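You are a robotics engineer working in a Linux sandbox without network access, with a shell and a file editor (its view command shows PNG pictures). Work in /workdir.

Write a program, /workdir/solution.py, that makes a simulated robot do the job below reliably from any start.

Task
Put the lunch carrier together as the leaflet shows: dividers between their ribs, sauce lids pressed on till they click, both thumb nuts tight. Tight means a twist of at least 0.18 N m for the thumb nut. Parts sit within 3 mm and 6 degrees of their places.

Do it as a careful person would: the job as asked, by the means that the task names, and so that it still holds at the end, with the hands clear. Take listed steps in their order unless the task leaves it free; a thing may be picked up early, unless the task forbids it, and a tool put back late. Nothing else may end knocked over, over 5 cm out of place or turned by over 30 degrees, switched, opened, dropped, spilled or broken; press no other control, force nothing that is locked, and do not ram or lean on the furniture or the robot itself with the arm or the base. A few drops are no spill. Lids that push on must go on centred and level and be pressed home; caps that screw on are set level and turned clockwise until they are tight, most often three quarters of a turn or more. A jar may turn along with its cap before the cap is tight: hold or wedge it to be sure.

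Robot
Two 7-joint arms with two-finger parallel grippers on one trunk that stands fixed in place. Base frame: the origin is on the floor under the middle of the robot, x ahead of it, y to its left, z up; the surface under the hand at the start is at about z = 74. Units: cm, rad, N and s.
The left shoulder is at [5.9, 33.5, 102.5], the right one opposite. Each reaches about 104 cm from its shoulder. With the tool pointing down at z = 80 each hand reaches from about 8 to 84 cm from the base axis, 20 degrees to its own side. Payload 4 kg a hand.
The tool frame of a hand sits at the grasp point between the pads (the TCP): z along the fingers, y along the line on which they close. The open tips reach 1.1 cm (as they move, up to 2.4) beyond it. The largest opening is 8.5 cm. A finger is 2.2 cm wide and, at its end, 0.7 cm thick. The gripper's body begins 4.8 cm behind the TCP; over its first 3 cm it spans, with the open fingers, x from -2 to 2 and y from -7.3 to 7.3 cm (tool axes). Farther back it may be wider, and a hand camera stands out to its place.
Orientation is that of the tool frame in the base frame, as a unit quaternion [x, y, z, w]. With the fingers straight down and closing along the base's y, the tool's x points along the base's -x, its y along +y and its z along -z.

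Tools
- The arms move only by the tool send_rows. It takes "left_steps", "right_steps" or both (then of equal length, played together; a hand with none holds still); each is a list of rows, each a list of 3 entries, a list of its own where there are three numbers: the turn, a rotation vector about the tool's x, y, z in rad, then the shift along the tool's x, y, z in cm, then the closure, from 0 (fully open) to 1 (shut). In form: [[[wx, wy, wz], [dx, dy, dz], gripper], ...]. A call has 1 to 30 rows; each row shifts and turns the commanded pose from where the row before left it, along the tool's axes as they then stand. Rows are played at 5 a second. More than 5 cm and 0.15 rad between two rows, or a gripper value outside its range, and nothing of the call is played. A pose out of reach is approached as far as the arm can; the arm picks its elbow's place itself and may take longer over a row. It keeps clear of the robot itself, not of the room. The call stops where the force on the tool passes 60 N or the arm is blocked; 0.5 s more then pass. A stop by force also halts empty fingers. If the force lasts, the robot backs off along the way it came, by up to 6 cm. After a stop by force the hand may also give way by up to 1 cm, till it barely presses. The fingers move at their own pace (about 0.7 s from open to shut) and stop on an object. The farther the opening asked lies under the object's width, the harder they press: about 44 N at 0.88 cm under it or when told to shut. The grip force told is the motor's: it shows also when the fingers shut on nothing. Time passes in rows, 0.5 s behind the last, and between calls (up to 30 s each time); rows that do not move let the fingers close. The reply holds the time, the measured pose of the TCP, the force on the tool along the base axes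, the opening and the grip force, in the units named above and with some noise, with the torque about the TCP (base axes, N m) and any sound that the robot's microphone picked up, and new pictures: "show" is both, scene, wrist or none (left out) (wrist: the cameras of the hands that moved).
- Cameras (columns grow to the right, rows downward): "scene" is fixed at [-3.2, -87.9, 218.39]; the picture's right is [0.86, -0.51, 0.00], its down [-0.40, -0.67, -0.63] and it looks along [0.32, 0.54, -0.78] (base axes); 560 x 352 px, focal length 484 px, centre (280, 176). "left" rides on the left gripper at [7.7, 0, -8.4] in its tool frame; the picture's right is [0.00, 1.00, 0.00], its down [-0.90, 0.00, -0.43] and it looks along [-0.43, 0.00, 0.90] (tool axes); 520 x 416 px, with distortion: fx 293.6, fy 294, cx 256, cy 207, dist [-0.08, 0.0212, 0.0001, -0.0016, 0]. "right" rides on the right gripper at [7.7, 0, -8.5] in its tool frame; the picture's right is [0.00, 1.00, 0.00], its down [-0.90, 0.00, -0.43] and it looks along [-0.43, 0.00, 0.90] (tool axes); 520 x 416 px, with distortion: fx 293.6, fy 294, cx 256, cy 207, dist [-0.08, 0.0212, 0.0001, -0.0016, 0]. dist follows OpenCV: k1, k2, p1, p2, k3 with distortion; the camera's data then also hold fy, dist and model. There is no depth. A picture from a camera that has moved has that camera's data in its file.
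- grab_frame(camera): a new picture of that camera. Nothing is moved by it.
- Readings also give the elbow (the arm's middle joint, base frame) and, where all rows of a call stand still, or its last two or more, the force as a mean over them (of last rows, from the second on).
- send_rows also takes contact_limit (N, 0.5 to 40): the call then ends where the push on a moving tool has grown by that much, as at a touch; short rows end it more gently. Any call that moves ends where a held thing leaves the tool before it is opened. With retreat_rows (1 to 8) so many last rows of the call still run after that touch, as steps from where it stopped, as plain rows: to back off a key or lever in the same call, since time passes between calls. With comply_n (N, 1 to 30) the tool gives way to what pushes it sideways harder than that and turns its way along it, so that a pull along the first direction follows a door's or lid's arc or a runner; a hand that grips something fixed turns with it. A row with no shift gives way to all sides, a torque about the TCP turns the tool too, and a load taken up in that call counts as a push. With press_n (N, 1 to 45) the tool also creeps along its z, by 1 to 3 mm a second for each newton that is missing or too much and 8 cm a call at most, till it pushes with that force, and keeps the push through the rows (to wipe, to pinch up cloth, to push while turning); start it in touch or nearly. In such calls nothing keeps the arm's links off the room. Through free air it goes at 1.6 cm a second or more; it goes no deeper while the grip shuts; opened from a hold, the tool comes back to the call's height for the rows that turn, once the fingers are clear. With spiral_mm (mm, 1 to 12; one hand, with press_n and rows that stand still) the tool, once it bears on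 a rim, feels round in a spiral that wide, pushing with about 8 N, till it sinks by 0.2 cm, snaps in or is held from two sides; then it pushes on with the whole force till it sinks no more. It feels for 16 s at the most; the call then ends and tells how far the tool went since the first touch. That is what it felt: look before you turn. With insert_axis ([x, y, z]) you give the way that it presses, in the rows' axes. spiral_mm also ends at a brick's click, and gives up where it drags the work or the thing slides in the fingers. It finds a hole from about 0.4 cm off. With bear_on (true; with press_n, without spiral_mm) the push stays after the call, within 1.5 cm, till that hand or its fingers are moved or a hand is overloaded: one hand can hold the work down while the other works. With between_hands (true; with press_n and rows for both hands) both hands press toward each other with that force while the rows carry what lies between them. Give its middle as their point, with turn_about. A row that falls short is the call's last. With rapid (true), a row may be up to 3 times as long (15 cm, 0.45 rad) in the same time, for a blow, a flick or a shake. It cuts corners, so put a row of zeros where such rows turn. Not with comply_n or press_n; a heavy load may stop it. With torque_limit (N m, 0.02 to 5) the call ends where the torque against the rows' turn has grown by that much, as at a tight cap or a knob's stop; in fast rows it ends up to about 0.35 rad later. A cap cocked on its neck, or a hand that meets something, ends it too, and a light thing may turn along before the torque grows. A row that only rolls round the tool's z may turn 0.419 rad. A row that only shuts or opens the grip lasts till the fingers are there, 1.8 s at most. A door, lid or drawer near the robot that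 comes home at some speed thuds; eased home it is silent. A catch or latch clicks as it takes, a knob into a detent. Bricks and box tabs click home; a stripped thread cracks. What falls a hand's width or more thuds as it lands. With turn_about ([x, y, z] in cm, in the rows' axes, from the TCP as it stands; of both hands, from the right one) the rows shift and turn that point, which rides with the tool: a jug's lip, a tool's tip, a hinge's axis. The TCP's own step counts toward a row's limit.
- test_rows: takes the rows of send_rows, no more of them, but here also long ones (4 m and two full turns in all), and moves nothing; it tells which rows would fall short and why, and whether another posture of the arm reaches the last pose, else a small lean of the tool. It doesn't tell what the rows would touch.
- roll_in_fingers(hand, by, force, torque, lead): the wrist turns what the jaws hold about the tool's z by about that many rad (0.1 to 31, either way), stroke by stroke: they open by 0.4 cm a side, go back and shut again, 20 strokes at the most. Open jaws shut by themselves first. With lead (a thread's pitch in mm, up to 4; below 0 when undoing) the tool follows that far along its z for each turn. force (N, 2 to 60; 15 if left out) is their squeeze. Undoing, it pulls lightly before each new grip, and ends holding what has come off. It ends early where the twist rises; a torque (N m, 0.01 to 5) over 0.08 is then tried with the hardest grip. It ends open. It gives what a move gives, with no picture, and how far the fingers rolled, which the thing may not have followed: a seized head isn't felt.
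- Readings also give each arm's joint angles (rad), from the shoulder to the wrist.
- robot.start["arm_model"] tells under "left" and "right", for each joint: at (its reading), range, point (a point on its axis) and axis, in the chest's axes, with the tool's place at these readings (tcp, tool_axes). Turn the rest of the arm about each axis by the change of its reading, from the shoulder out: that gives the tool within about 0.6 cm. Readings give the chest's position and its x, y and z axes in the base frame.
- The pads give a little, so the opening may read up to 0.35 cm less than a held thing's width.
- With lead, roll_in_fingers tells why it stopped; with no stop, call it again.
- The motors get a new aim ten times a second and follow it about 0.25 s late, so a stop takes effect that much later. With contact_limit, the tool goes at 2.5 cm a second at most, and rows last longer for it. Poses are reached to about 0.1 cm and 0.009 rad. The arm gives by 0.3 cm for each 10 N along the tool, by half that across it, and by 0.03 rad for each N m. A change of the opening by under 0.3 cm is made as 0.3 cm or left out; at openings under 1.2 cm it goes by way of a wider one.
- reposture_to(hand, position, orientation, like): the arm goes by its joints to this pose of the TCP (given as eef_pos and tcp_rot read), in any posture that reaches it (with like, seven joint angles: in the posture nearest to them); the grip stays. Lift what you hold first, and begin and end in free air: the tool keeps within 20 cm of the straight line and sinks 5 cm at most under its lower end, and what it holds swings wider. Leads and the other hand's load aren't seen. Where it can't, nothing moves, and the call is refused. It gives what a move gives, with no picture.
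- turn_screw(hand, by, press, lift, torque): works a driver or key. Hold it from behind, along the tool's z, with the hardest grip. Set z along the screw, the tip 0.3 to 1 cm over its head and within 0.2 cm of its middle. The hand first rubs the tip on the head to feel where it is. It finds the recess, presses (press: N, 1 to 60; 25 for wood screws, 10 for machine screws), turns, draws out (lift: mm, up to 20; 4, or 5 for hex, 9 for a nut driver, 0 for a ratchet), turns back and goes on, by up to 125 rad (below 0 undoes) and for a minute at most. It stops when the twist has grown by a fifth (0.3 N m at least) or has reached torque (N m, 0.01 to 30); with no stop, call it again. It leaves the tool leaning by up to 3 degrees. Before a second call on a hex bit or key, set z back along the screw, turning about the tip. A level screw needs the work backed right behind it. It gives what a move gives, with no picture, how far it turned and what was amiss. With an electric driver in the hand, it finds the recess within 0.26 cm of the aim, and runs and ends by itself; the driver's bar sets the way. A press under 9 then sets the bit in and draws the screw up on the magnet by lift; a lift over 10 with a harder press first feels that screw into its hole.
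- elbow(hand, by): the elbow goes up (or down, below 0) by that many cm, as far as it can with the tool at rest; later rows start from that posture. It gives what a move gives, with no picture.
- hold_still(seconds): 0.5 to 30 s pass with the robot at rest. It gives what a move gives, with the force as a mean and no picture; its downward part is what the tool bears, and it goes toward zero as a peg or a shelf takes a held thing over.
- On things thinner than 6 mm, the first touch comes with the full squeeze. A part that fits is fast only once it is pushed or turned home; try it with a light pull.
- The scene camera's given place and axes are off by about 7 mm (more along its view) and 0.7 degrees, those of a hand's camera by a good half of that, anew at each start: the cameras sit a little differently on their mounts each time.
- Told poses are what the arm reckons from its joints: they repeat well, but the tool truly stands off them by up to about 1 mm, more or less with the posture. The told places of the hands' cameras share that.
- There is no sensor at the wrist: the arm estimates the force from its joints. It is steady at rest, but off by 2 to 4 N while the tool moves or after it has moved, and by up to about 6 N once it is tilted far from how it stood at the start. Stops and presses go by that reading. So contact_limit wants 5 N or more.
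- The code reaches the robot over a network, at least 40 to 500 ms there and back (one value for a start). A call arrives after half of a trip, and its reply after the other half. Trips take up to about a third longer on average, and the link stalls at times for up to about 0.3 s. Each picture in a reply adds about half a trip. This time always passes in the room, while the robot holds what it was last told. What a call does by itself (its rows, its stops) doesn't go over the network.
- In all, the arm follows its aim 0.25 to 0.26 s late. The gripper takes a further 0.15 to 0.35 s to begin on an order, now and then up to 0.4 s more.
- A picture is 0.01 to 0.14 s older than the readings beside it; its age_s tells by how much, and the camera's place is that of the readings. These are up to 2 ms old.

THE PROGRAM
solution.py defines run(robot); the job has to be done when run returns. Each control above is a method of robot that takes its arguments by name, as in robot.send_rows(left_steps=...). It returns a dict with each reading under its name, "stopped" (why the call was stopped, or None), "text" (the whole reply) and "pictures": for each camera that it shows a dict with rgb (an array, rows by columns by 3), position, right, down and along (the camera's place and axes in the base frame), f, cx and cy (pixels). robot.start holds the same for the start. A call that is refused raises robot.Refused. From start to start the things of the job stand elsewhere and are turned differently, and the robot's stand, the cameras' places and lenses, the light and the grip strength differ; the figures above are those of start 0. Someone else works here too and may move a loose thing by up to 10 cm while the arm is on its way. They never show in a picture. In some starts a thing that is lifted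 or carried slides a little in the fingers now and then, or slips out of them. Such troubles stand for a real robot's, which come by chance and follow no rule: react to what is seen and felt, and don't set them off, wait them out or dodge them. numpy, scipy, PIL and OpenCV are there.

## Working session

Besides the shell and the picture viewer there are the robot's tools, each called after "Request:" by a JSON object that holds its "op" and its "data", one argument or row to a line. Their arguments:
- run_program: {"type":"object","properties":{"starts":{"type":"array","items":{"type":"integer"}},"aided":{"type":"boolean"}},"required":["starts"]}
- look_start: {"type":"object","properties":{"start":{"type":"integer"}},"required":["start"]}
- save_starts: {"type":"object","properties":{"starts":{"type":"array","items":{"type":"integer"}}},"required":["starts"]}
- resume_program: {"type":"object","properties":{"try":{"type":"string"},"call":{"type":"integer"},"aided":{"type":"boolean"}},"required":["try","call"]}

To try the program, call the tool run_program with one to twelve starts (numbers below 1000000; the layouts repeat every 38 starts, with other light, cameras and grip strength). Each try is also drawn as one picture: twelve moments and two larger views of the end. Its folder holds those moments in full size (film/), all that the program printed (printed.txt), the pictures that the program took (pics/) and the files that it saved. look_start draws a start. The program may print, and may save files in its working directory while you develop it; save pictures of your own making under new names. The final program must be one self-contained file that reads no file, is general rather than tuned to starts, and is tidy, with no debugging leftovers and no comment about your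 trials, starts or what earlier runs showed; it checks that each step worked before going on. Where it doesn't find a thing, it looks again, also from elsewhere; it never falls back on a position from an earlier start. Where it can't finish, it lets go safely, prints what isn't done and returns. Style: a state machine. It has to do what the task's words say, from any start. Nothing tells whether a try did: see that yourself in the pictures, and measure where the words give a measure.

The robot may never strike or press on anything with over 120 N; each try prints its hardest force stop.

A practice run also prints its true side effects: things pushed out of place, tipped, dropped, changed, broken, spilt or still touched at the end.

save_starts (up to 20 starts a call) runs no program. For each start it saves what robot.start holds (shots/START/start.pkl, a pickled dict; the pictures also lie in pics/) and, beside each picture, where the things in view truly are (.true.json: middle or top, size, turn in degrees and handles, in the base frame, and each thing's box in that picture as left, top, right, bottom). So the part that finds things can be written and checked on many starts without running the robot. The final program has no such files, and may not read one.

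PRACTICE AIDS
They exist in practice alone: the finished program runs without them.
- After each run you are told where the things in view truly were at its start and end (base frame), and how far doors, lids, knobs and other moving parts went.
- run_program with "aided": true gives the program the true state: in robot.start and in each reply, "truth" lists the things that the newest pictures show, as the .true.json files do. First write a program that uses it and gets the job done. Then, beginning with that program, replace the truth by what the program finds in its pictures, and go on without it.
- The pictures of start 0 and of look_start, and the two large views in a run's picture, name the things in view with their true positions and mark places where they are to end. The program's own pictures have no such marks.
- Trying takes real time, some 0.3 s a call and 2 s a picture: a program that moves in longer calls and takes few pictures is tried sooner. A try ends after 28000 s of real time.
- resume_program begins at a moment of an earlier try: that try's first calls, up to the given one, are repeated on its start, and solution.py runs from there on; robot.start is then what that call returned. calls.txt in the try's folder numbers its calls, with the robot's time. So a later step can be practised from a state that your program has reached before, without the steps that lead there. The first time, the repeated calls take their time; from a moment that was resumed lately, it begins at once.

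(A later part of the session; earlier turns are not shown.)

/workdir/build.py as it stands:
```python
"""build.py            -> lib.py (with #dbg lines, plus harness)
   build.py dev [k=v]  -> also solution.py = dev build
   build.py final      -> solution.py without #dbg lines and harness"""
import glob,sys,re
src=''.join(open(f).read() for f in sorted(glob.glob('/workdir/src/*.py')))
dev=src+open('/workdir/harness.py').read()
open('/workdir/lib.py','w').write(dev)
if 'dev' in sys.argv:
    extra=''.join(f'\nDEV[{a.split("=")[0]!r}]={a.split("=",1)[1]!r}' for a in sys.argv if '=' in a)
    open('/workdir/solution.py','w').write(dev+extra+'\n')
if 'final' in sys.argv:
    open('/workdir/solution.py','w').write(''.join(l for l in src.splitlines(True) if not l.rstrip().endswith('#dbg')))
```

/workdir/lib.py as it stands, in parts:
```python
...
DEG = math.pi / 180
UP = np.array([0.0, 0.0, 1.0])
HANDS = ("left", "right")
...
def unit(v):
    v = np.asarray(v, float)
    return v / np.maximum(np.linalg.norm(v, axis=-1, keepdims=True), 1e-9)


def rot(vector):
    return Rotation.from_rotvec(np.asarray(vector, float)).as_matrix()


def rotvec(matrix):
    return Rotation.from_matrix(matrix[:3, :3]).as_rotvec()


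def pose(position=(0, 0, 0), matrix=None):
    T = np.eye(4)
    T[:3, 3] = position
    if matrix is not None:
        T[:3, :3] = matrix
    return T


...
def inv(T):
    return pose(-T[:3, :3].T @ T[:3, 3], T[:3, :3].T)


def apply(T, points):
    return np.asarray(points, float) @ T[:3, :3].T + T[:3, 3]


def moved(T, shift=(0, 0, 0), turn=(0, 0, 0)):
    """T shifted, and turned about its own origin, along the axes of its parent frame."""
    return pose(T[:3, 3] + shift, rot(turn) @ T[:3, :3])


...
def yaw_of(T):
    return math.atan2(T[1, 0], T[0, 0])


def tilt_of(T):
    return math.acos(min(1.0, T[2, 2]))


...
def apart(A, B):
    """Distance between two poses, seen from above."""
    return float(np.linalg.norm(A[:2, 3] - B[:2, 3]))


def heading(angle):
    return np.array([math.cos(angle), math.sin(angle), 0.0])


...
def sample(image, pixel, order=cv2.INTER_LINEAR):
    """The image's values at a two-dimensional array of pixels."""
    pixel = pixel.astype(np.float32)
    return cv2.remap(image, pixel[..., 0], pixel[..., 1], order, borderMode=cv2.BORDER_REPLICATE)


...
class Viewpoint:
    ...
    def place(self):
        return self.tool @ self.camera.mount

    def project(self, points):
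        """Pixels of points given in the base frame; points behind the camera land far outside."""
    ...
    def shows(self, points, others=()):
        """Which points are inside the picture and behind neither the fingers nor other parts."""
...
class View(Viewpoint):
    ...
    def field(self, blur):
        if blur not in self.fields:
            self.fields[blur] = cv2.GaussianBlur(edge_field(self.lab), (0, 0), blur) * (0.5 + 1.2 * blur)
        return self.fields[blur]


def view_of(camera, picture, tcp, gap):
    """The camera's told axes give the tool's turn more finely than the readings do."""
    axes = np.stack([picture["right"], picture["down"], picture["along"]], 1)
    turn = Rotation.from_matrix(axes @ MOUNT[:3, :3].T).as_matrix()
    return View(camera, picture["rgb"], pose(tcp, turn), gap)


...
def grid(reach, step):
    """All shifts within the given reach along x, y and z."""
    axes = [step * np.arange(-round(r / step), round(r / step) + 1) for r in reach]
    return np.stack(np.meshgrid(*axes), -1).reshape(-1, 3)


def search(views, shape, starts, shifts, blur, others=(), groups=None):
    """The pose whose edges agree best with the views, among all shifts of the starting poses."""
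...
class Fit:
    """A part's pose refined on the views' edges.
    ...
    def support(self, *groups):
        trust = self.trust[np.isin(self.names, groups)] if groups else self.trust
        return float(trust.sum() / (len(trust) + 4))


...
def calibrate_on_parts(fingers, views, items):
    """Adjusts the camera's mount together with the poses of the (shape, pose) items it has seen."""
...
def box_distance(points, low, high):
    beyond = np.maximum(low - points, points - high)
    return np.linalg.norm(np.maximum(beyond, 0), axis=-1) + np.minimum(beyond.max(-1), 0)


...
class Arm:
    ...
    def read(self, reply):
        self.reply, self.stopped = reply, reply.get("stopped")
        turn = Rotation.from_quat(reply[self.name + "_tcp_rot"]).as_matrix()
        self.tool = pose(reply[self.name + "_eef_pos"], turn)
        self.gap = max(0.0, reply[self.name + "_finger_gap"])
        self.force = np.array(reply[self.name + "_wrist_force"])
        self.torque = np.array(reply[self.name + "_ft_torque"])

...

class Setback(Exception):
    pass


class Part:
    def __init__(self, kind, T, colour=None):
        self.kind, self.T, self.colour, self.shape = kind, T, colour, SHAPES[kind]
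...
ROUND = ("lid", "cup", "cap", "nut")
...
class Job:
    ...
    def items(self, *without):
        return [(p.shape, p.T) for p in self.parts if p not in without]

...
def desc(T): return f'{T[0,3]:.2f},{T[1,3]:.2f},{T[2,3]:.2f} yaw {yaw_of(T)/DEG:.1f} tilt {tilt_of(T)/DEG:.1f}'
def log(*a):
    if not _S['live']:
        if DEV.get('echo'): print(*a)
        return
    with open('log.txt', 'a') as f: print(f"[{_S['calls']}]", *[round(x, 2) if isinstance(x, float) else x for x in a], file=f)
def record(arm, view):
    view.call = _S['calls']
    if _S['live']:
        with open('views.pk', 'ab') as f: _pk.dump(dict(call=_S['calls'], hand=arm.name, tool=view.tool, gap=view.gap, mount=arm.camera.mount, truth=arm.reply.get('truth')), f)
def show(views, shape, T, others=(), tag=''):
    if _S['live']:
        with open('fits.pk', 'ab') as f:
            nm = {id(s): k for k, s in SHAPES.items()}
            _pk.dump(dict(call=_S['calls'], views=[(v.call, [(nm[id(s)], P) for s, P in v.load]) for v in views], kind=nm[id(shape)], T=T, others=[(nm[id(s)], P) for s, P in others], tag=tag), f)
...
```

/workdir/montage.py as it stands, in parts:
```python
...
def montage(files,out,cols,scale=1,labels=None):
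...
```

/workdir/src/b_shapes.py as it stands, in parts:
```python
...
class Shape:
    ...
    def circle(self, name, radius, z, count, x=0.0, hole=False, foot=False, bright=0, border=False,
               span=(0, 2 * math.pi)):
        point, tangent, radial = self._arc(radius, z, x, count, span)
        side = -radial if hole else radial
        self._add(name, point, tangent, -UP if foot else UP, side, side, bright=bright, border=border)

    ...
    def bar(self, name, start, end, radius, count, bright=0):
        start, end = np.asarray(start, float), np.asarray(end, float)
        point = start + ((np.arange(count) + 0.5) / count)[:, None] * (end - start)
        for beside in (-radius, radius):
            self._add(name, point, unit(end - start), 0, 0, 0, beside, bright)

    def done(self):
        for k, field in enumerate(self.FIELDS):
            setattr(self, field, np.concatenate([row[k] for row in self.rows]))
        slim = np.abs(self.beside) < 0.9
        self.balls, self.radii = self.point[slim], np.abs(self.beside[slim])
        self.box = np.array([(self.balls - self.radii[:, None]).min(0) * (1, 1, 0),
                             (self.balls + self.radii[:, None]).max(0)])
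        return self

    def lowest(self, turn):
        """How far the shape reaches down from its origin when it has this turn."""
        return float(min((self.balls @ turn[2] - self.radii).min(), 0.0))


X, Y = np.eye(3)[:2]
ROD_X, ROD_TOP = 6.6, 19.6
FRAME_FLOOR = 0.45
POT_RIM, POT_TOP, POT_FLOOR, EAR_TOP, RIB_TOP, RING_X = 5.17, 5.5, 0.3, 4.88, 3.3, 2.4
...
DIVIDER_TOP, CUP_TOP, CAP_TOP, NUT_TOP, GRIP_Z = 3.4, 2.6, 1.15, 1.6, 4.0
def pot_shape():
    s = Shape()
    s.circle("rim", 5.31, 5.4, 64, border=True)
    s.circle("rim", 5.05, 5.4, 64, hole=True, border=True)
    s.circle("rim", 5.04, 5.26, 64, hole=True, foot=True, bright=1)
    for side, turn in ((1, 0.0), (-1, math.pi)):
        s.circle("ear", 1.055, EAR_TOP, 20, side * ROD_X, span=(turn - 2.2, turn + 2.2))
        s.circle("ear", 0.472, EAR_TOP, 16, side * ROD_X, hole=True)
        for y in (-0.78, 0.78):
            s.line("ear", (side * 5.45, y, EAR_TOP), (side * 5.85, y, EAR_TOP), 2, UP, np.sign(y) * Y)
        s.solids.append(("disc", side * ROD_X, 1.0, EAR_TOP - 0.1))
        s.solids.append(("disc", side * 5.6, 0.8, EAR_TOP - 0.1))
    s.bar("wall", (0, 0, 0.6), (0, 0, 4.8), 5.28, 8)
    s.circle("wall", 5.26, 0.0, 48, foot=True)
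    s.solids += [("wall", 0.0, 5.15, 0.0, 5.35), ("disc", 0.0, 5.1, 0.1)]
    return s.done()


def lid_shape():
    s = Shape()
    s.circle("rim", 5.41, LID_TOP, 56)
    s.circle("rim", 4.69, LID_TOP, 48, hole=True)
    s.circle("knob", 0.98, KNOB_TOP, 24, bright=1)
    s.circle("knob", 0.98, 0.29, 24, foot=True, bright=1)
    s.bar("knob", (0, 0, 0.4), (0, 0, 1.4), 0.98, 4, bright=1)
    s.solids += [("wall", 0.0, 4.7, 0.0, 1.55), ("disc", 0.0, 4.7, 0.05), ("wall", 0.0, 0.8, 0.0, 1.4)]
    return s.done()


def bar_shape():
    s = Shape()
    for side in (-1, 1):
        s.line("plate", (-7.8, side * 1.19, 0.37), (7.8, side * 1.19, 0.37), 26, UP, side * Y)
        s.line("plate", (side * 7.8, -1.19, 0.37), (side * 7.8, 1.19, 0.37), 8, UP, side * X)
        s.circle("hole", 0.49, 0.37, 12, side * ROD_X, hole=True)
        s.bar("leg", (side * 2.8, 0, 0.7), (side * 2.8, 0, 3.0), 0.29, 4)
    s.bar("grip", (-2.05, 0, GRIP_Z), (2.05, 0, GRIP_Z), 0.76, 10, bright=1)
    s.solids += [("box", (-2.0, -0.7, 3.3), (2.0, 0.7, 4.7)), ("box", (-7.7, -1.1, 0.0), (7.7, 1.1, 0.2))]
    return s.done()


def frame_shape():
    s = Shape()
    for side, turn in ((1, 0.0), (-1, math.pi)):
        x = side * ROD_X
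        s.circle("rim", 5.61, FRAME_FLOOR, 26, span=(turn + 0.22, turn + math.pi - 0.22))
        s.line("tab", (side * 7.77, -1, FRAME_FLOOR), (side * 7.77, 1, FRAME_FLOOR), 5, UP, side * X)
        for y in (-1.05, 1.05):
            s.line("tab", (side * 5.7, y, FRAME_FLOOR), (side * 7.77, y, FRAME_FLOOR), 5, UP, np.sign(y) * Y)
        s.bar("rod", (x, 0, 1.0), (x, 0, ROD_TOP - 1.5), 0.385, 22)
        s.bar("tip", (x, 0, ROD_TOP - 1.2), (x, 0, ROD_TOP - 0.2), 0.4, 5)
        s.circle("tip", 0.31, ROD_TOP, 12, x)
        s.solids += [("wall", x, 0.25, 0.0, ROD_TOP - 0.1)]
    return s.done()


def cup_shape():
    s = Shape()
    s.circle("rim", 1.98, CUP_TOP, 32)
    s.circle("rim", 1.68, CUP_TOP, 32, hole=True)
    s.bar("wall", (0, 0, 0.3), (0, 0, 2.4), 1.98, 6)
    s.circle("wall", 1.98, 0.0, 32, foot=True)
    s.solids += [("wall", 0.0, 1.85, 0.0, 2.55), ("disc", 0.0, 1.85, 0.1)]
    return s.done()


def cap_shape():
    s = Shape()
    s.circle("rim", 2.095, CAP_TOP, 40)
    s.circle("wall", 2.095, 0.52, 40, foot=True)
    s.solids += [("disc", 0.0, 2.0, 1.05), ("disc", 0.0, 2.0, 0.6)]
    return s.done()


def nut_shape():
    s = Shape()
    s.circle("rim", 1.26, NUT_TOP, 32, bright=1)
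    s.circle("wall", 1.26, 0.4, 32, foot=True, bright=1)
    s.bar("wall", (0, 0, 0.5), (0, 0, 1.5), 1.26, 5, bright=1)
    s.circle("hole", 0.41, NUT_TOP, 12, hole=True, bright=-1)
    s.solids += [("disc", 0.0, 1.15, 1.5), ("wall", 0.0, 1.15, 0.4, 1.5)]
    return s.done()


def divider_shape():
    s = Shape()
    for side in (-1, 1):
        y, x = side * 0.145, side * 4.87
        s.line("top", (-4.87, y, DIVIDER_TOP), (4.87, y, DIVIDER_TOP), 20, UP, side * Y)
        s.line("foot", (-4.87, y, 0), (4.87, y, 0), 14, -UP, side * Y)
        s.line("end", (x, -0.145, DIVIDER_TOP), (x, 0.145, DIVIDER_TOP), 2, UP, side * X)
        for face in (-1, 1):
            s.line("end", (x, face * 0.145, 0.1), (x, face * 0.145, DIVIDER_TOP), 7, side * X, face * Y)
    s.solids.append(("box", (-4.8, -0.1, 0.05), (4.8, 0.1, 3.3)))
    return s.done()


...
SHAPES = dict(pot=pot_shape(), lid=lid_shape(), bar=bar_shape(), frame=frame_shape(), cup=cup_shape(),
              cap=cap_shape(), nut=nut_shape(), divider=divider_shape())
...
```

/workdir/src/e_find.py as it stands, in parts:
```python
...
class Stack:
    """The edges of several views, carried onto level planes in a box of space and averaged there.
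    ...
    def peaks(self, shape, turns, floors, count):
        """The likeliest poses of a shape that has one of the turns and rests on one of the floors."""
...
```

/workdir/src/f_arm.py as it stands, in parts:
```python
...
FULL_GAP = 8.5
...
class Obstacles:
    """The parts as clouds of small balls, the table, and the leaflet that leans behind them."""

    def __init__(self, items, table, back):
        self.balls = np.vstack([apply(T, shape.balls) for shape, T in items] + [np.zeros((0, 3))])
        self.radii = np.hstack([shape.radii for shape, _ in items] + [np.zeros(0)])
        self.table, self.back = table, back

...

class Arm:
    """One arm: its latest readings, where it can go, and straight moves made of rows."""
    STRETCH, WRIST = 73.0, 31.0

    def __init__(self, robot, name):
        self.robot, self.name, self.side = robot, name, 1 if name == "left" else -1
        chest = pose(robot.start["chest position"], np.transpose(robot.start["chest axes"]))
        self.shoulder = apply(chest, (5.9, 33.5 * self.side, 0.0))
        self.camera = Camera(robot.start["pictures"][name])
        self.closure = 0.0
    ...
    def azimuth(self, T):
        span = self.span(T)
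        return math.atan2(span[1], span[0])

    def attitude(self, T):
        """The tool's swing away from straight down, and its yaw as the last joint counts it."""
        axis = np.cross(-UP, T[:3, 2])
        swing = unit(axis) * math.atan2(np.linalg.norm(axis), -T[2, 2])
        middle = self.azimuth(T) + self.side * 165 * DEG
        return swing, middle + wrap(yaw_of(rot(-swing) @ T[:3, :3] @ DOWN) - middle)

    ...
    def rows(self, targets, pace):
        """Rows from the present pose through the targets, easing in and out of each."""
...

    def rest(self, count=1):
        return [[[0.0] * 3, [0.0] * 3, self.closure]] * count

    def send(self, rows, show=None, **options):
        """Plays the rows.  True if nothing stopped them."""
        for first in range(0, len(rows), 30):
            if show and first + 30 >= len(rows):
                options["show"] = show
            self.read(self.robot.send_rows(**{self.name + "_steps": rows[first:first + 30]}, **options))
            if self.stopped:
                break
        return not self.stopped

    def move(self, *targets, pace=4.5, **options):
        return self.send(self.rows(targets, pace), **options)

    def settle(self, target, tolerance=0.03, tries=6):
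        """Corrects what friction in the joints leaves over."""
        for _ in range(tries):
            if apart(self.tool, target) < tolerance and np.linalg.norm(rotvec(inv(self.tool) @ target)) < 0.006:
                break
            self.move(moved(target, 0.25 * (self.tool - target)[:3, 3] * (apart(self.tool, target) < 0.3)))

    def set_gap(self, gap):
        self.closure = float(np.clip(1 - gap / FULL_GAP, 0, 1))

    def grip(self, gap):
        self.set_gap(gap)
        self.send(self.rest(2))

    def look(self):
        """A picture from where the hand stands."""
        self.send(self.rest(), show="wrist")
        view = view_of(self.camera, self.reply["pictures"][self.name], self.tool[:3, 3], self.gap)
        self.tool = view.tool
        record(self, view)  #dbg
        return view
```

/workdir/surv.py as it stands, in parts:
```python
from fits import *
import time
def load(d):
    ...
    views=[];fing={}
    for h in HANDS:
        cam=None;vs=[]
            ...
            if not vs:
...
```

```bash
cd /workdir && python - <<'E'
s=open('/workdir/src/b_shapes.py').read()
s=s.replace('''    def done(self):
''','''    def done(self, skin=None):
        """The skin is a set of points on surfaces that show the part's colour."""
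        self.skin = skin
''')
s=s.replace('''X, Y = np.eye(3)[:2]
''','''def ring(radius, z, count=12):
    return np.array([radius * heading(2 * math.pi * k / count) + UP * z for k in range(count)])


X, Y = np.eye(3)[:2]
''')
s=s.replace('''("disc", 0.0, 5.1, 0.1)]
    return s.done()''','''("disc", 0.0, 5.1, 0.1)]
    return s.done(np.vstack([ring(5.3, 2.0, 18), ring(5.3, 3.5, 18)]))''')
s=s.replace('''("wall", 0.0, 0.8, 0.0, 1.4)]
    return s.done()''','''("wall", 0.0, 0.8, 0.0, 1.4)]
    return s.done(np.vstack([ring(2.2, 0.3), ring(3.6, 0.3)]))''')
s=s.replace('''(7.7, 1.1, 0.2))]
    return s.done()''','''(7.7, 1.1, 0.2))]
    return s.done(np.array([(x, y, 0.37) for x in (-5.4, -4.2, -1.0, 1.0, 4.2, 5.4) for y in (-0.6, 0.6)]))''')
s=s.replace('''ROD_TOP - 0.1)]
    return s.done()''','''ROD_TOP - 0.1)]
    return s.done(ring(3.0, FRAME_FLOOR))''')
s=s.replace('''("disc", 0.0, 1.85, 0.1)]
    return s.done()''','''("disc", 0.0, 1.85, 0.1)]
    return s.done(np.vstack([ring(1.98, 1.4), ring(1.83, CUP_TOP), ring(1.68, 1.8)]))''')
s=s.replace('''("disc", 0.0, 2.0, 0.6)]
    return s.done()''','''("disc", 0.0, 2.0, 0.6)]
    return s.done(np.vstack([ring(1.3, CAP_TOP), ring(2.1, 0.85), ring(1.85, 0.5)]))''')
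s=s.replace('''("wall", 0.0, 1.15, 0.4, 1.5)]
    return s.done()''','''("wall", 0.0, 1.15, 0.4, 1.5)]
    return s.done(np.vstack([ring(0.85, NUT_TOP), ring(1.26, 1.0)]))''')
s=s.replace('''(4.8, 0.1, 3.3)))
    return s.done()''','''(4.8, 0.1, 3.3)))
    return s.done(np.array([(x, y, z) for x in np.arange(-4, 4.1) for y in (-0.145, 0.145) for z in (1.9, 2.8)]))''')
open('/workdir/src/b_shapes.py','w').write(s)
E
cat >> src/e_find.py <<'E'


def colour_of(views, shape, T, others=()):
    """The middle lightness, chroma and hue (in degrees) of the visible skin."""
    points = apply(T, shape.skin)
    colours = [sample(view.lab, view.project(points)[None])[0][view.shows(points, [(shape, T), *others])]
               for view in views]
    light, a, b = np.median(np.vstack([*colours, (50.0, 0.0, 0.0)]), axis=0)
    return light, math.hypot(a, b), math.atan2(b, a) / DEG


def polish(views, shape, T, others):
    """A fit from a rough pose."""
    near = [view for view in views if view.shows(apply(T, shape.skin)).any()]
    starts = [moved(T, turn=UP * angle * DEG) for angle in (-3, 0, 3)]
    T = search(near, shape, starts, grid((0.4, 0.4, 0.6), 0.2), 1.5, others)
    return Fit(near, shape, T, (1, 1, 0.15, 0.1), others, widths=(4, 3, 2, 1.5, 1.2))
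E
cat > t3.py <<'E'
from surv import *
COUNT=dict(frame=1,pot=3,lid=3,bar=1,divider=2,cup=2,cap=2,nut=2)
def detect(views,kinds,out):
    st=Stack(views,(38,-48,74),(90,74,81)); found=[]
    for kind in kinds:
        sh=SHAPES[kind]; n=COUNT[kind]
        turns=[np.eye(3)] if kind in ROUND else [rot(UP*a*DEG) for a in range(0,180,4)]
        P=st.peaks(sh,turns,(74,74.8),40)
        P=[T for T in P if all(box_distance(apply(inv(Q),T[:3,3]),*s.box)>.5 if s is not SHAPES['pot'] and s is not SHAPES['frame'] else apart(T,Q)>5.5 for s,Q in found)][:n+2]
        fits=sorted((polish(views,sh,T,[o for o in found if apart(o[1],T)<18]) for T in P),key=lambda f:-f.support())
        s=''
        for f in fits:
            m=[(apart(f.T,Q),f.T[2,3]+sh.lowest(f.T[:3,:3])-Q[2,3],ti,nm) for k,Q,nm,ti in truth if k==kind and apart(f.T,Q)<1.5]
            c=colour_of(views,sh,f.T,[o for o in found if apart(o[1],f.T)<18])
            if m or f.support()>.3: s+=f' {f.support():.2f}'+(f'{m[0][3][0]}' if m else '!')+(f'[{m[0][0]:.1f},{m[0][1]:.1f}]' if m and (m[0][0]>.25 or abs(m[0][1])>.25) else '')+('(%.0f,%.0f,%.0f)'%c if kind not in('frame','bar','lid') else '')
        found+=[(sh,f.T) for f in fits[:n]]
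        out.append(kind+s)
    return found
for d in sys.argv[1:]:
    views,fing,truth=load('013_start'+d); t=time.time(); out=[]
    found=detect(views,('frame','pot','lid'),[])
    for h in HANDS: calibrate_on_parts(fing[h],[v for v in views if v.hand==h],found)
    found=detect(views,COUNT,out)
    print(d,round(time.time()-t),' | '.join(out))
E
export OMP_NUM_THREADS=1; python build.py; python t3.py 2 4 6 8 11 15 > v/a.txt & python t3.py 18 20 22 26 34  > v/b.txt; wait; cat v/a.txt v/b.txt
```

```text
2 10 frame 0.69l | pot 0.73w(51,22,75) 0.70b(36,11,72) 0.70r(30,27,61) | lid 0.72s 0.67s 0.65s | bar 0.58h | divider 0.64p(42,41,107) 0.59p(42,42,105) 0.56!(35,23,79) 0.44!(58,27,68) | cup 0.70y(55,48,77) 0.64o(43,47,54) 0.34!(55,61,59) 0.32!(61,56,79) | cap 0.72y(60,53,78) 0.69o(52,53,60) | nut 0.59t(6,2,65) 0.59t(9,3,65)
4 10 frame 0.75l | pot 0.68w[0.3,0.4](51,20,77) 0.66r(34,29,62) 0.61b(31,11,78) | lid 0.76s 0.76s 0.75s | bar 0.61h | divider 0.64p[0.2,-0.3](41,42,108) 0.64p(47,45,109) 0.39!(43,27,70) 0.38!(44,27,70) | cup 0.64y(52,48,77) 0.61o(39,44,54) 0.31!(44,53,56) | cap 0.67o(43,45,58) 0.65y(59,45,78) | nut 0.72t(10,3,69) 0.68t(8,4,74)
6 10 frame 0.70l | pot 0.72b(33,14,82) 0.67r(33,32,60) 0.66w[0.4,0.5](55,22,77) | lid 0.69s 0.65s 0.65s | bar 0.58h | divider 0.56p(40,38,108) 0.53p[0.1,-0.3](39,42,108) 0.45!(60,29,72) 0.38!(34,23,77) | cup 0.65y(62,42,78) 0.61o(49,46,56) 0.32!(64,51,80) 0.31!(61,53,58) | cap 0.72o(60,49,60) 0.67y(64,48,79) | nut 0.62t(10,5,77) 0.59t(8,3,70)
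8 10 frame 0.74l | pot 0.78w[0.3,0.4](55,22,80) 0.78b(35,13,83) 0.76r(33,26,67) | lid 0.80s 0.80s 0.79s | bar 0.67h | divider 0.70p(41,41,109) 0.69p(36,44,110) 0.36!(53,25,85) 0.33!(42,29,72) | cup 0.75o(44,49,56) 0.69y[0.5,0.0](55,54,79) 0.33!(56,62,60) 0.31!(62,53,80) | cap 0.73y(54,50,80) 0.73o(55,53,63) 0.37!(26,8,78) | nut 0.72t(6,2,72) 0.71t(6,2,73)
11 10 frame 0.68l | pot 0.62b(36,9,85) 0.60w(54,14,83) 0.59r(32,20,65) | lid 0.78s 0.75s 0.71s | bar 0.60h | divider 0.70p(48,42,110) 0.69p(40,44,111) | cup 0.64o(46,45,55) 0.60y(49,41,81) 0.34!(53,50,61) | cap 0.64y(56,43,81) 0.59o(52,43,62) 0.40!(32,1,0) | nut 0.73t(10,1,46) 0.71t(7,1,66)
15 9 frame 0.61l | pot 0.63b(49,17,87) 0.60w(67,24,83) 0.57r(52,31,69) | lid 0.70s 0.66s 0.64s | bar 0.54h[0.1,-0.3] | divider 0.64p(49,43,111) 0.61p(43,47,109) | cup 0.60y(68,53,79) 0.57o(47,52,56) 0.31!(74,53,64) | cap 0.64y(74,50,81) 0.59o(73,49,63) 0.37!(40,7,88) | nut 0.61t(10,3,85) 0.59t(8,3,84)
18 10 frame 0.67l | pot 0.73w(50,17,83) 0.71b(39,13,84) 0.69r(35,25,67) | lid 0.72s 0.68s 0.67s | bar 0.57h | divider 0.61p(50,44,110) 0.56p(43,46,110) 0.40!(57,25,71) | cup 0.67y(51,44,80) 0.64o[0.4,-0.0](38,49,58) 0.33!(52,53,60) 0.30!(56,50,81) | cap 0.69y(53,46,81) 0.67o(51,47,62) | nut 0.61t(13,2,78) 0.59t(12,3,79)
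20 10 frame 0.58l | pot 0.75b(49,14,86) 0.73w(66,20,83) 0.70r(45,28,67) | lid 0.72s 0.70s 0.68s | bar 0.62h | divider 0.68p(46,48,108) 0.64p[0.1,-0.3](50,45,108) 0.46!(45,25,76) 0.31!(61,27,74) | cup 0.67y(66,45,80) 0.56o(46,46,56) 0.32!(69,50,57) | cap 0.67o(67,46,62) 0.67y(70,43,81) | nut 0.76t(13,4,76) 0.76t(13,4,76)
22 10 frame 0.72l | pot 0.72r(43,26,66) 0.71w[0.3,0.4](60,11,87) 0.63b(37,1,99) | lid 0.76s 0.72s 0.72s | bar 0.57h | divider 0.66p(47,39,109) 0.62p(46,44,110) 0.32!(52,24,68) | cup 0.67y(51,43,81) 0.61o(43,42,55) | cap 0.68y(65,46,84) 0.66o(50,47,61) 0.46!(33,25,58) 0.44!(41,28,79) | nut 0.73t(10,2,54) 0.70t(8,2,59) 0.30!(24,4,75)
26 10 frame 0.69l | pot 0.74w(56,16,83) 0.71b(45,9,84) 0.71r[0.3,0.4](34,34,57) | lid 0.69s 0.68s 0.67s | bar 0.60h | divider 0.60p(41,44,110) 0.59p(45,41,109) 0.36!(53,29,74) 0.31!(53,29,74) | cup 0.70y(51,44,79) 0.64o(37,42,56) | cap 0.71y(61,51,82) 0.68o(58,51,62) | nut 0.61t(9,3,82) 0.60t(12,3,71)
34 10 frame 0.64l | pot 0.75w[0.4,0.5](75,17,76) 0.74b(49,10,77) 0.67r(48,32,60) | lid 0.71s 0.67s 0.66s | bar 0.60h | divider 0.67p(48,42,108) 0.66p(61,44,106) 0.39!(78,20,68) | cup 0.62y(80,41,80) 0.59o(54,49,52) | cap 0.75o(72,46,58) 0.73y(68,48,79) | nut 0.77t(22,3,42) 0.75t(18,3,44)
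```

```bash
cd /workdir && cat > t4.py <<'E'
from surv import *
for d in sys.argv[1:]:
    views,fing,truth=load('013_start'+d); sh=SHAPES['pot']; s=''
    for k,Q,nm,ti in truth:
        if k!='pot': continue
        T=polish(views,sh,Q,[]).T; P=apply(T,sh.skin); C=[];W=[]
        for v in views:
            ok=v.shows(P,[(sh,T)]); C.append(sample(v.lab,v.project(P)[None])[0][ok])
            W.append((unit(v.place[:3,3]-P)*unit((sh.skin*(1,1,0))@T[:3,:3].T)).sum(1)[ok])
        C=np.vstack(C);W=np.hstack(W); top=C[W>np.percentile(W,80)]
        s+=f" {nm[0]} {np.median(top,0).round()} cos {np.percentile(W,80):.2f} pct L{np.percentile(C[:,0],15):.0f} a{np.percentile(C[:,1],85):.0f} b{np.percentile(C[:,2],15):.0f} |"
    print(d,s)
E
export OMP_NUM_THREADS=1; python t4.py 2 4 6 8 11 15 18 20 22 26 34
```

```text
2  b [16.  1.  2.] cos 0.47 pct L15 a5 b1 | w [48.  6. 23.] cos 0.42 pct L34 a7 b15 | r [25. 24. 28.] cos 0.31 pct L21 a24 b8 |
4  b [18. -0.  1.] cos 0.46 pct L19 a4 b1 | w [52.  4. 21.] cos 0.36 pct L36 a7 b15 | r [25. 24. 28.] cos 0.33 pct L23 a22 b19 |
6  b [21.  0.  5.] cos 0.36 pct L19 a3 b5 | w [50.  4. 23.] cos 0.61 pct L45 a6 b18 | r [26. 27. 34.] cos 0.43 pct L22 a27 b23 |
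8  b [19. -0.  5.] cos 0.39 pct L17 a2 b4 | w [44.  4. 23.] cos 0.47 pct L41 a5 b17 | r [26. 20. 28.] cos 0.31 pct L22 a20 b8 |
11  b [21. -1.  2.] cos 0.44 pct L19 a2 b1 | w [49.  2. 15.] cos 0.34 pct L32 a4 b9 | r [25. 19. 23.] cos 0.31 pct L21 a17 b7 |
15  b [22. -1.  4.] cos 0.44 pct L24 a2 b5 | w [61.  5. 28.] cos 0.32 pct L49 a6 b16 | r [38. 24. 34.] cos 0.23 pct L37 a24 b10 |
18  b [21. -1.  4.] cos 0.42 pct L20 a2 b4 | w [44.  4. 21.] cos 0.26 pct L26 a4 b7 | r [25. 20. 28.] cos 0.29 pct L23 a20 b5 |
20  b [25. -1.  6.] cos 0.38 pct L25 a2 b4 | w [60.  4. 24.] cos 0.35 pct L45 a5 b14 | r [35. 24. 33.] cos 0.31 pct L30 a22 b6 |
22  b [15.  1. -2.] cos 0.53 pct L17 a3 b-5 | w [57. -0. 12.] cos 0.36 pct L44 a2 b8 | r [28. 24. 26.] cos 0.37 pct L29 a22 b15 |
26  b [21. -1.  2.] cos 0.41 pct L20 a2 b2 | w [45.  5. 23.] cos 0.26 pct L37 a4 b11 | r [27. 26. 31.] cos 0.48 pct L26 a27 b21 |
34  b [31. -1.  2.] cos 0.43 pct L31 a3 b1 | w [71.  4. 20.] cos 0.45 pct L58 a6 b13 | r [42. 31. 34.] cos 0.37 pct L36 a30 b17 |
```

```bash
cd /workdir && cp src/g_job.py old_g_job.py.txt && python - <<'E'
s=open('/workdir/src/e_find.py').read()
s=s[:s.index('def colour_of')]
s+='''def colour_of(views, shape, T, others=()):
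    """The Lab colour of the skin where the views meet it most squarely, clear of reflections."""
    points, outward = apply(T, shape.skin), unit(shape.skin - shape.box.mean(0)) @ T[:3, :3].T
    colours, facing = [np.array([[50.0, 0.0, 0.0]])], [[-1.0]]
    for view in views:
        seen = view.shows(points, [(shape, T), *others])
        colours.append(sample(view.lab, view.project(points)[None])[0][seen])
        facing.append((unit(view.place[:3, 3] - points) * outward).sum(1)[seen])
    facing = np.hstack(facing)
    return np.median(np.vstack(colours)[facing >= np.percentile(facing, 70)], axis=0)


def hue(colour):
    return math.atan2(colour[2], colour[1]) / DEG


def colour_suits(kind, colour):
    chroma = math.hypot(*colour[1:])
    if kind == "divider":
        return chroma > 20 and 94 < hue(colour) < 160
    if kind in ("cup", "cap"):
        return chroma > 30 and 30 < hue(colour) < 98
    return kind != "nut" or (colour[0] < 40 and chroma < 14)


def polish(views, shape, T, others):
    """A fit from a rough pose."""
    near = [view for view in views if view.shows(apply(T, shape.skin)).any()]
    starts = [moved(T, turn=UP * angle * DEG) for angle in (-3, 0, 3)]
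    T = search(near, shape, starts, grid((0.4, 0.4, 0.6), 0.2), 1.5, others)
    return Fit(near, shape, T, (1, 1, 0.15, 0.1), others, widths=(4, 3, 2, 1.5, 1.2))


ROUND = ("lid", "cup", "cap", "nut")


def spins(kind, step):
    """The turns about its own axis that a part of this kind can be told apart by."""
    return [np.eye(3)] if kind in ROUND else [rot(UP * angle * DEG) for angle in np.arange(0, 180, step)]


def attitudes(kind):
    """All the ways a fallen part may lie."""
    if kind in ("divider", "bar"):
        return [spin @ rot(Y * pitch * DEG) @ rot(X * roll * DEG) for spin in spins(kind, 5)
                for pitch in (-20, -8, 0, 8, 20) for roll in (-90, -65, -35, 0, 35, 65, 90, 180)]
    leans = [(lean * DEG, math.ceil(1 + 24 * math.sin(lean * DEG))) for lean in range(0, 181, 15)]
    return [rot(heading(2 * math.pi * k / count) * lean) for lean, count in leans for k in range(count)]


# ---------------------------------------------------------------- what is known of the table

STOCK = dict(frame=1, pot=3, lid=3, bar=1, divider=2, cup=2, cap=2, nut=2)
TABLE, BOARD = 74.0, 0.8
AREA = np.array([(36.0, -52.0, TABLE), (92.0, 78.0, TABLE + 7)])
FOUND, SEEN = 0.42, 0.3


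class Part:
    def __init__(self, kind, T, tint=None):
        self.kind, self.shape, self.T, self.tint = kind, SHAPES[kind], T, tint
        self.colour, self.built, self.lost = None, False, False

    @property
    def middle(self):
        return apply(self.T, self.shape.box.mean(0))

    @property
    def bottom(self):
        return self.T[2, 3] + self.shape.lowest(self.T[:3, :3])

    def __str__(self):
        return f"{self.colour} {self.kind}" if self.colour else self.kind


class Scene:
    """The parts with their poses, and where the table is flat."""

    def __init__(self):
        self.parts, self.rough, self.hull, self.back = [], None, None, AREA[1, 0]

    def of(self, kind):
        return [part for part in self.parts if part.kind == kind]

    def near(self, T, *without):
        return [(p.shape, p.T) for p in self.parts if p not in without and not p.lost and apart(p.T, T) < 22]

    def obstacles(self, *without):
        return Obstacles([(p.shape, p.T) for p in self.parts if p not in without], self.back)

    def candidates(self, views, poses, kind, count, *without):
        """New parts of this kind at some of the rough poses, with their support, the best first."""
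        found, known = [], [p for p in self.parts if p not in without and not p.lost]
        for T in poses:
            part, others = Part(kind, T), self.near(T, *without)
            if len(found) < count and not any(self.same_place(part, other) for other in known) \\
                    and colour_suits(kind, colour_of(views, part.shape, T, others)):
                if kind == "pot" and tilt_of(T) > 0:
                    starts = [T @ pose(matrix=spin) for spin in spins(kind, 4)]
                    T = search(views, part.shape, starts, grid((0.3, 0.3, 0.3), 0.3), 2.0, others, ["ear"])
                fit = polish(views, part.shape, T, others)
                found.append((fit.support(), Part(kind, fit.T, colour_of(views, part.shape, fit.T, others))))
        found.sort(key=lambda entry: -entry[0])
        log("    candidates", kind, [f"{s:.2f} {desc(p.T)}" for s, p in found[:4]])  #dbg
        return [(support, part) for support, part in found if colour_suits(kind, part.tint)
                and not any(self.same_place(part, other) for other in known)]

    @staticmethod
    def same_place(part, other):
        offset = part.middle - other.middle
        return math.hypot(*offset[:2]) < 1.6 and abs(offset[2]) < (1.2 if other.built else 3)

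    def take_stock(self, views, kinds, least):
        """Finds the parts of these kinds anew, all over the table."""
        self.parts, stack = [], Stack(views, *AREA)
        for kind in kinds:
            poses = stack.peaks(SHAPES[kind], spins(kind, 4), (TABLE, TABLE + BOARD), 40)
            for support, part in self.candidates(views, poses, kind, STOCK[kind] + 2):
                if support > least and len(self.of(kind)) < STOCK[kind] \\
                        and not any(self.same_place(part, other) for other in self.parts):
                    self.parts.append(part)
        power = np.linalg.norm(stack.field[:3], axis=3).max(0)
        self.rough = (power > 0.38).astype(np.uint8)

    def missing(self):
        return [kind for kind, count in STOCK.items() if len(self.of(kind)) < count]

    def settle_stock(self):
        """Names the parts by their colours, and takes the ground among them for the work."""
        *pale, red = sorted(self.of("pot"), key=lambda part: part.tint[1])
        blue, white = sorted(pale, key=lambda part: part.tint[0] + part.tint[2])
        blue.colour, white.colour, red.colour = "blue", "white", "red"
        for kind in ("cup", "cap"):
            orange, yellow = sorted(self.of(kind), key=lambda part: hue(part.tint))
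            orange.colour, yellow.colour = "orange", "yellow"
        self.hull = cv2.convexHull(np.float32([part.T[:2, 3] for part in self.parts]))
        self.back = max(apply(part.T, part.shape.balls)[:, 0].max() for part in self.parts) + 2
        for part in self.parts:
            if part.kind in ROUND or part.kind == "frame":
                i, j = self.cells(part.T[:3, 3])
                cv2.circle(self.rough, (int(j), int(i)), int((part.shape.box[1, 0] + 1.4) / Stack.CELL), 0, -1)

    @staticmethod
    def cells(points):
        return np.rint((points - AREA[0])[..., :2] / Stack.CELL).astype(int).T

    def flat_spots(self, shape, yaws):
        """Poses at which the shape would stand on flat ground, each with its room from any step."""
        room = cv2.distanceTransform(1 - self.rough, cv2.DIST_L2, 5) * Stack.CELL
        foot = shape.balls[shape.balls[:, 2] < 1.7]
        for x, y in itertools.product(*(np.arange(low + 9, high - 9) for low, high in AREA.T[:2])):
            centre = room[tuple(self.cells(np.array([x, y, 0])))]
            if centre > shape.box[1, 1] and cv2.pointPolygonTest(self.hull, (x, y), True) > -1:
                for T in (level(x, y, TABLE, yaw) for yaw in yaws):
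                    if room[tuple(self.cells(apply(T, foot)))].min() > 0.5:
                        yield T, centre

    def refit(self, part, views, reach, spread, *without):
        """Fits a part near where it is thought to be, and moves it there if the pictures bear that out."""
        others = self.near(part.T, part, *without)
        angles = [0] if part.kind in ROUND else np.arange(-3, 3.1, 1.5) * reach * DEG
        starts = [moved(part.T, turn=UP * angle) for angle in angles]
        T = search(views, part.shape, starts, grid((reach, reach, 0), reach / 8), 1.5, others)
        fit = Fit(views, part.shape, T, spread, others, prior=part.T)
        log("  refit", part, desc(fit.T), "moved", (fit.T - part.T)[:3, 3], "sup", fit.support(), len(fit.trust), fit.doubt[:3])  #dbg
        show(views, part.shape, fit.T, others)  #dbg
        if fit.support() > SEEN:
            part.T, part.lost = fit.T, False
        return fit

    def carry_along(self, before, after, *without):
        """Moves all that is built as one of its parts has moved on the table."""
        change = level(*after[:2, 3], 0, yaw_of(after)) @ inv(level(*before[:2, 3], 0, yaw_of(before)))
        for part in self.parts:
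            if part.built and part not in without:
                part.T = change @ part.T

    def review(self, views, *without):
        """Notes which of the loose parts in view are no longer at their places, and looks for them."""
        gone = []
        for part in self.parts:
            if not (part.built or part in without):
                others = self.near(part.T, part, *without)
                skin = apply(part.T, part.shape.skin)
                clear = [view for view in views if view.shows(skin, others).mean() > 0.85]
                if clear and Fit(clear, part.shape, part.T, (0.3, 0.3, 0.03, 0.03), others).support() < SEEN:
                    gone.append(part)
        for part in gone:
            log("  gone", part, desc(part.T))  #dbg
            part.lost = True
        for part in gone:
            self.locate(part, views, 14, False, *without)

    def locate(self, part, views, reach, fallen, *without):
        """Searches for a loose part round where it last was.  True if it is found."""
        low, high = part.T[:3, 3] - reach - 6, part.T[:3, 3] + reach + 6
        stack = Stack(views, (*low[:2], TABLE), (*high[:2], TABLE + (26 if fallen else 7)))
        poses = stack.peaks(part.shape, spins(part.kind, 4), (TABLE, TABLE + BOARD), 12)
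        found = self.candidates(views, poses, part.kind, 3, part, *without)
        if fallen:
            floors = {TABLE, TABLE + BOARD, *(round(p.T[2, 3] + p.shape.box[1, 2], 1) for p in self.parts
                                              if p.built and p.kind != "frame")}
            poses = stack.peaks(part.shape, attitudes(part.kind), sorted(floors), 12)
            found += self.candidates(views, poses, part.kind, 5, part, *without)
        for support, new in sorted(found, key=lambda entry: -entry[0]):
            alike = min(self.of(part.kind), key=lambda p: np.linalg.norm((p.tint - new.tint) * (0.3, 1, 1)))
            if support > FOUND and (alike is part or not part.colour):
                part.T, part.lost = new.T, False
                log("  located", part, desc(part.T), support)  #dbg
                show(views, part.shape, part.T, self.near(part.T, part, *without))  #dbg
                return True
        return False

    def locate_carrier(self, views, *without):
        """Searches for the carrier by its topmost round part, then for its rods.  True if it is found."""
        frame = self.of("frame")[0]
        top = max((p for p in self.parts if p.built and p.kind in ("frame", "pot", "lid")), key=lambda p: p.T[2, 3])
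        stack = Stack(views, top.T[:3, 3] - (20, 20, 0), top.T[:3, 3] + (20, 20, 6))
        best, best_support = None, FOUND
        for T in stack.peaks(top.shape, spins(top.kind, 4), [top.T[2, 3]], 3):
            fit = polish(views, top.shape, T, [])
            if fit.support() > best_support and abs(fit.T[2, 3] - top.T[2, 3]) < 0.4:
                best, best_support = fit.T, fit.support()
        if best is None:
            return False
        before = frame.T
        self.carry_along(before, level(*best[:2, 3], 0, yaw_of(before)))
        before = frame.T
        starts = [moved(before, turn=UP * angle * DEG) for angle in np.arange(-90, 90, 1.5)]
        others = [(p.shape, p.T) for p in self.parts if p.built and p is not frame]
        self.carry_along(before, search(views, frame.shape, starts, grid((0.2, 0.2, 0), 0.1), 1.5, others))
        log("  carrier", desc(frame.T))  #dbg
        return True
'''
open('/workdir/src/e_find.py','w').write(s)

s=open('/workdir/src/f_arm.py').read()
s=s.replace("def __init__(self, items, table, back):","def __init__(self, items, back):").replace("self.table, self.back = table, back","self.back = back").replace("self.table","TABLE")
a=s.index('    def rest(self'); 
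s=s[:a]+'''    def rest(self, count=1):
        return [[[0.0] * 3, [0.0] * 3, self.closure]] * count

    def send(self, rows, show=None, **options):
        """Plays the rows.  True if nothing stopped them."""
        for first in range(0, len(rows), 30):
            if show and first + 30 >= len(rows):
                options["show"] = show
            self.read(self.robot.send_rows(**{self.name + "_steps": rows[first:first + 30]}, **options))
            if "left the tool" in (self.stopped or ""):
                raise Setback("it slipped out of the fingers")
            if self.stopped:
                break
        return not self.stopped

    def is_at(self, T):
        return np.linalg.norm((self.tool - T)[:3, 3]) < 0.8 and np.linalg.norm(rotvec(inv(self.tool) @ T)) < 0.06

    def move(self, *targets, pace=4.5):
        """A move through free air."""
        for _ in range(2):
            if not self.send(self.rows(targets, pace)):
                raise Setback(f"the {self.name} hand met something on its way")
            if self.is_at(targets[-1]):
                return
            log("  short", (self.tool - targets[-1])[:3, 3], self.reply["text"][:300])  #dbg
            targets = targets[-1:]
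            if np.linalg.norm((self.tool - targets[0])[:3, 3]) > 3:
                break
        raise Setback(f"the {self.name} arm fell short")

    def feel(self, target, limit=7, pace=0.5):
        """A slow move that ends at a touch.  True if it got through."""
        for _ in range(4):
            before = self.tool
            if self.send(self.rows([target], pace), contact_limit=limit):
                return True
            if np.linalg.norm((self.tool - before)[:3, 3]) < 0.2:
                break
        return False

    def settle(self, target, tolerance=0.04):
        """Goes to the target and corrects what friction in the joints leaves over.  False at a touch."""
        for _ in range(5):
            error = (self.tool - target)[:3, 3]
            if math.hypot(*error[:2]) < tolerance and abs(error[2]) < 0.15 \\
                    and np.linalg.norm(rotvec(inv(self.tool) @ target)) < 0.006:
                break
            if not self.feel(moved(target, 0.25 * error * (np.linalg.norm(error) < 0.3)), 10):
                return False
        return True

    def unwind(self, T):
        """Goes to T in the plain posture: elbow up, and the last joint as `attitude` counts it."""
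        wound = self.side * (self.attitude(T)[1] - self.azimuth(T))
        like = [-self.side * self.azimuth(T) - 0.1, 0.3, -0.4, 1.6, 0.1, 1.3, math.pi - wound]
        try:
            self.read(self.robot.reposture_to(hand=self.name, position=T[:3, 3].tolist(), like=like,
                                              orientation=Rotation.from_matrix(T[:3, :3]).as_quat().tolist()))
        except self.robot.Refused as refusal:  #dbg
            log("REFUSED", refusal)  #dbg
        except self.robot.Refused:
            pass
        self.move(T)

    def set_gap(self, gap):
        self.closure = float(np.clip(1 - gap / FULL_GAP, 0, 1))

    def grip(self, gap):
        self.set_gap(gap)
        self.send(self.rest(2))

    @property
    def holding(self):
        return self.gap > (1 - self.closure) * FULL_GAP + 0.13 and self.reply[self.name + "_grasp_force"] > 4

    def look(self):
        """A picture from where the hand stands."""
        self.send(self.rest(), show="wrist")
        view = view_of(self.camera, self.reply["pictures"][self.name], self.tool[:3, 3], self.gap)
        self.tool = view.tool
        record(self, view)  #dbg
        return view
'''
s=s.replace('''class Arm:
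''','''class Setback(Exception):
    """A step did not go as it should."""


class Arm:
''')
open('/workdir/src/f_arm.py','w').write(s)
s=open('/workdir/src/b_shapes.py').read()
s=s.replace('''        s.bar("rod", (x, 0, 1.0), (x, 0, ROD_TOP - 1.5), 0.385, 22)
        s.bar("tip", (x, 0, ROD_TOP - 1.2), (x, 0, ROD_TOP - 0.2), 0.4, 5)
        s.circle("tip", 0.31, ROD_TOP, 12, x)
''','''        s.bar(RODS[side > 0], (x, 0, 1.0), (x, 0, ROD_TOP - 1.5), 0.385, 22)
        s.bar(RODS[side > 0], (x, 0, ROD_TOP - 1.2), (x, 0, ROD_TOP - 0.2), 0.4, 5)
        s.circle(RODS[side > 0], 0.31, ROD_TOP, 12, x)
''').replace("ROD_X, ROD_TOP = 6.6, 19.6\n",'ROD_X, ROD_TOP, RODS = 6.6, 19.6, ("first rod", "second rod")\n')
open('/workdir/src/b_shapes.py','w').write(s)
E
cat > src/g_job.py <<'E'
E
cat > t5.py <<'E'
from surv import *
ims=[]
for d in sys.argv[1:]:
    views,fing,truth=load('013_start'+d); t=time.time(); sc=Scene()
    sc.take_stock(views,('frame','pot','lid'),0.25)
    for h in HANDS: calibrate_on_parts(fing[h],[v for v in views if v.hand==h],[(p.shape,p.T) for p in sc.parts])
    sc.take_stock(views,STOCK,FOUND)
    s=''
    if not sc.missing():
        sc.settle_stock()
        for p in sc.parts:
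            m=min((x for x in truth if x[0]==p.kind),key=lambda x:apart(x[1],p.T))
            if apart(m[1],p.T)>.6 or (p.colour and not m[2].startswith(p.colour)): s+=f' WRONG {p}'
        s+=' '.join(f'{p.colour[0]}{p.kind}{p.tint.round()}' for p in sc.of('pot'))+' hue '+' '.join(f'{hue(p.tint):.0f}/{math.hypot(*p.tint[1:]):.0f}' for p in sc.parts if p.kind in('cup','cap','divider'))
        im=np.repeat((sc.rough*255)[...,None],3,2).copy()
        for T,c in sc.flat_spots(SHAPES['nut'],[0]): i,j=sc.cells(T[:3,3]); im[i,j]=(0,160,0)
        for T,c in sc.flat_spots(SHAPES['frame'],[-45*DEG]): i,j=sc.cells(T[:3,3]); im[i-1:i+2,j-1:j+2]=(0,0,255)
        ims.append(im[::-1,::-1].copy())
    pickle.dump(dict(parts=[(p.kind,p.T,p.tint) for p in sc.parts],rough=sc.rough),open(f'v/scene{d}.pk','wb'))
    print(d,round(time.time()-t),sc.missing(),s)
montage(ims,f'/workdir/v/m{sys.argv[1]}.png',2,1,sys.argv[1:])
E
export OMP_NUM_THREADS=1; python build.py; python t5.py 2 4 6 8 11 15 > v/a.txt 2>&1 & python t5.py 18 20 22 26 34 35 > v/b.txt 2>&1; wait; cat v/a.txt v/b.txt; python -c "
import cv2,numpy as np
cv2.imwrite('v/m.png',np.vstack([cv2.imread('v/m2.png'),cv2.imread('v/m18.png')]))"
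```

```text
2 14 [] wpot[51.  5. 23.] bpot[18.  1.  3.] rpot[28. 21. 28.] hue 107/43 107/46 78/49 56/56 78/57 56/64
4 13 [] wpot[53.  4. 21.] rpot[27. 22. 29.] bpot[20.  0.  2.] hue 109/43 110/47 79/52 56/47 55/57 77/49
6 12 [] bpot[22.  0.  9.] rpot[28. 25. 34.] wpot[51.  4. 23.] hue 107/38 105/39 79/44 56/46 56/53 79/51
8 13 [] wpot[50.  3. 22.] bpot[23.  0.  7.] rpot[27. 18. 28.] hue 109/41 111/46 59/54 80/61 57/63 79/52
11 13 [] bpot[23. -1.  2.] wpot[54.  2. 15.] rpot[27. 17. 23.] hue 110/43 112/45 56/48 82/45 80/44 60/43
15 14 [] bpot[30. -1.  8.] wpot[72.  3. 27.] rpot[47. 19. 32.] hue 111/43 111/49 81/54 57/54 79/51 65/52
18 13 [] wpot[50.  3. 21.] bpot[24.  0.  5.] rpot[28. 20. 26.] hue 110/44 110/42 80/46 57/51 80/48 63/46
20 15 [] bpot[29. -1.  7.] wpot[67.  3. 22.] rpot[38. 21. 32.] hue 108/48 108/45 81/46 54/48 56/50 79/46
22 14 [] rpot[33. 21. 25.] wpot[59.  0. 11.] bpot[18. -0. -3.] hue 109/40 111/48 83/47 56/45 83/48 58/51
26 15 [] wpot[55.  4. 22.] bpot[28. -0.  2.] rpot[28. 26. 31.] hue 110/46 109/42 81/50 56/46 81/53 60/48
34 14 [] wpot[72.  4. 19.] bpot[37.  0.  3.] rpot[43. 29. 33.] hue 109/42 108/45 80/41 54/55 56/47 78/48
35 11 ['cup', 'cap'] 
```

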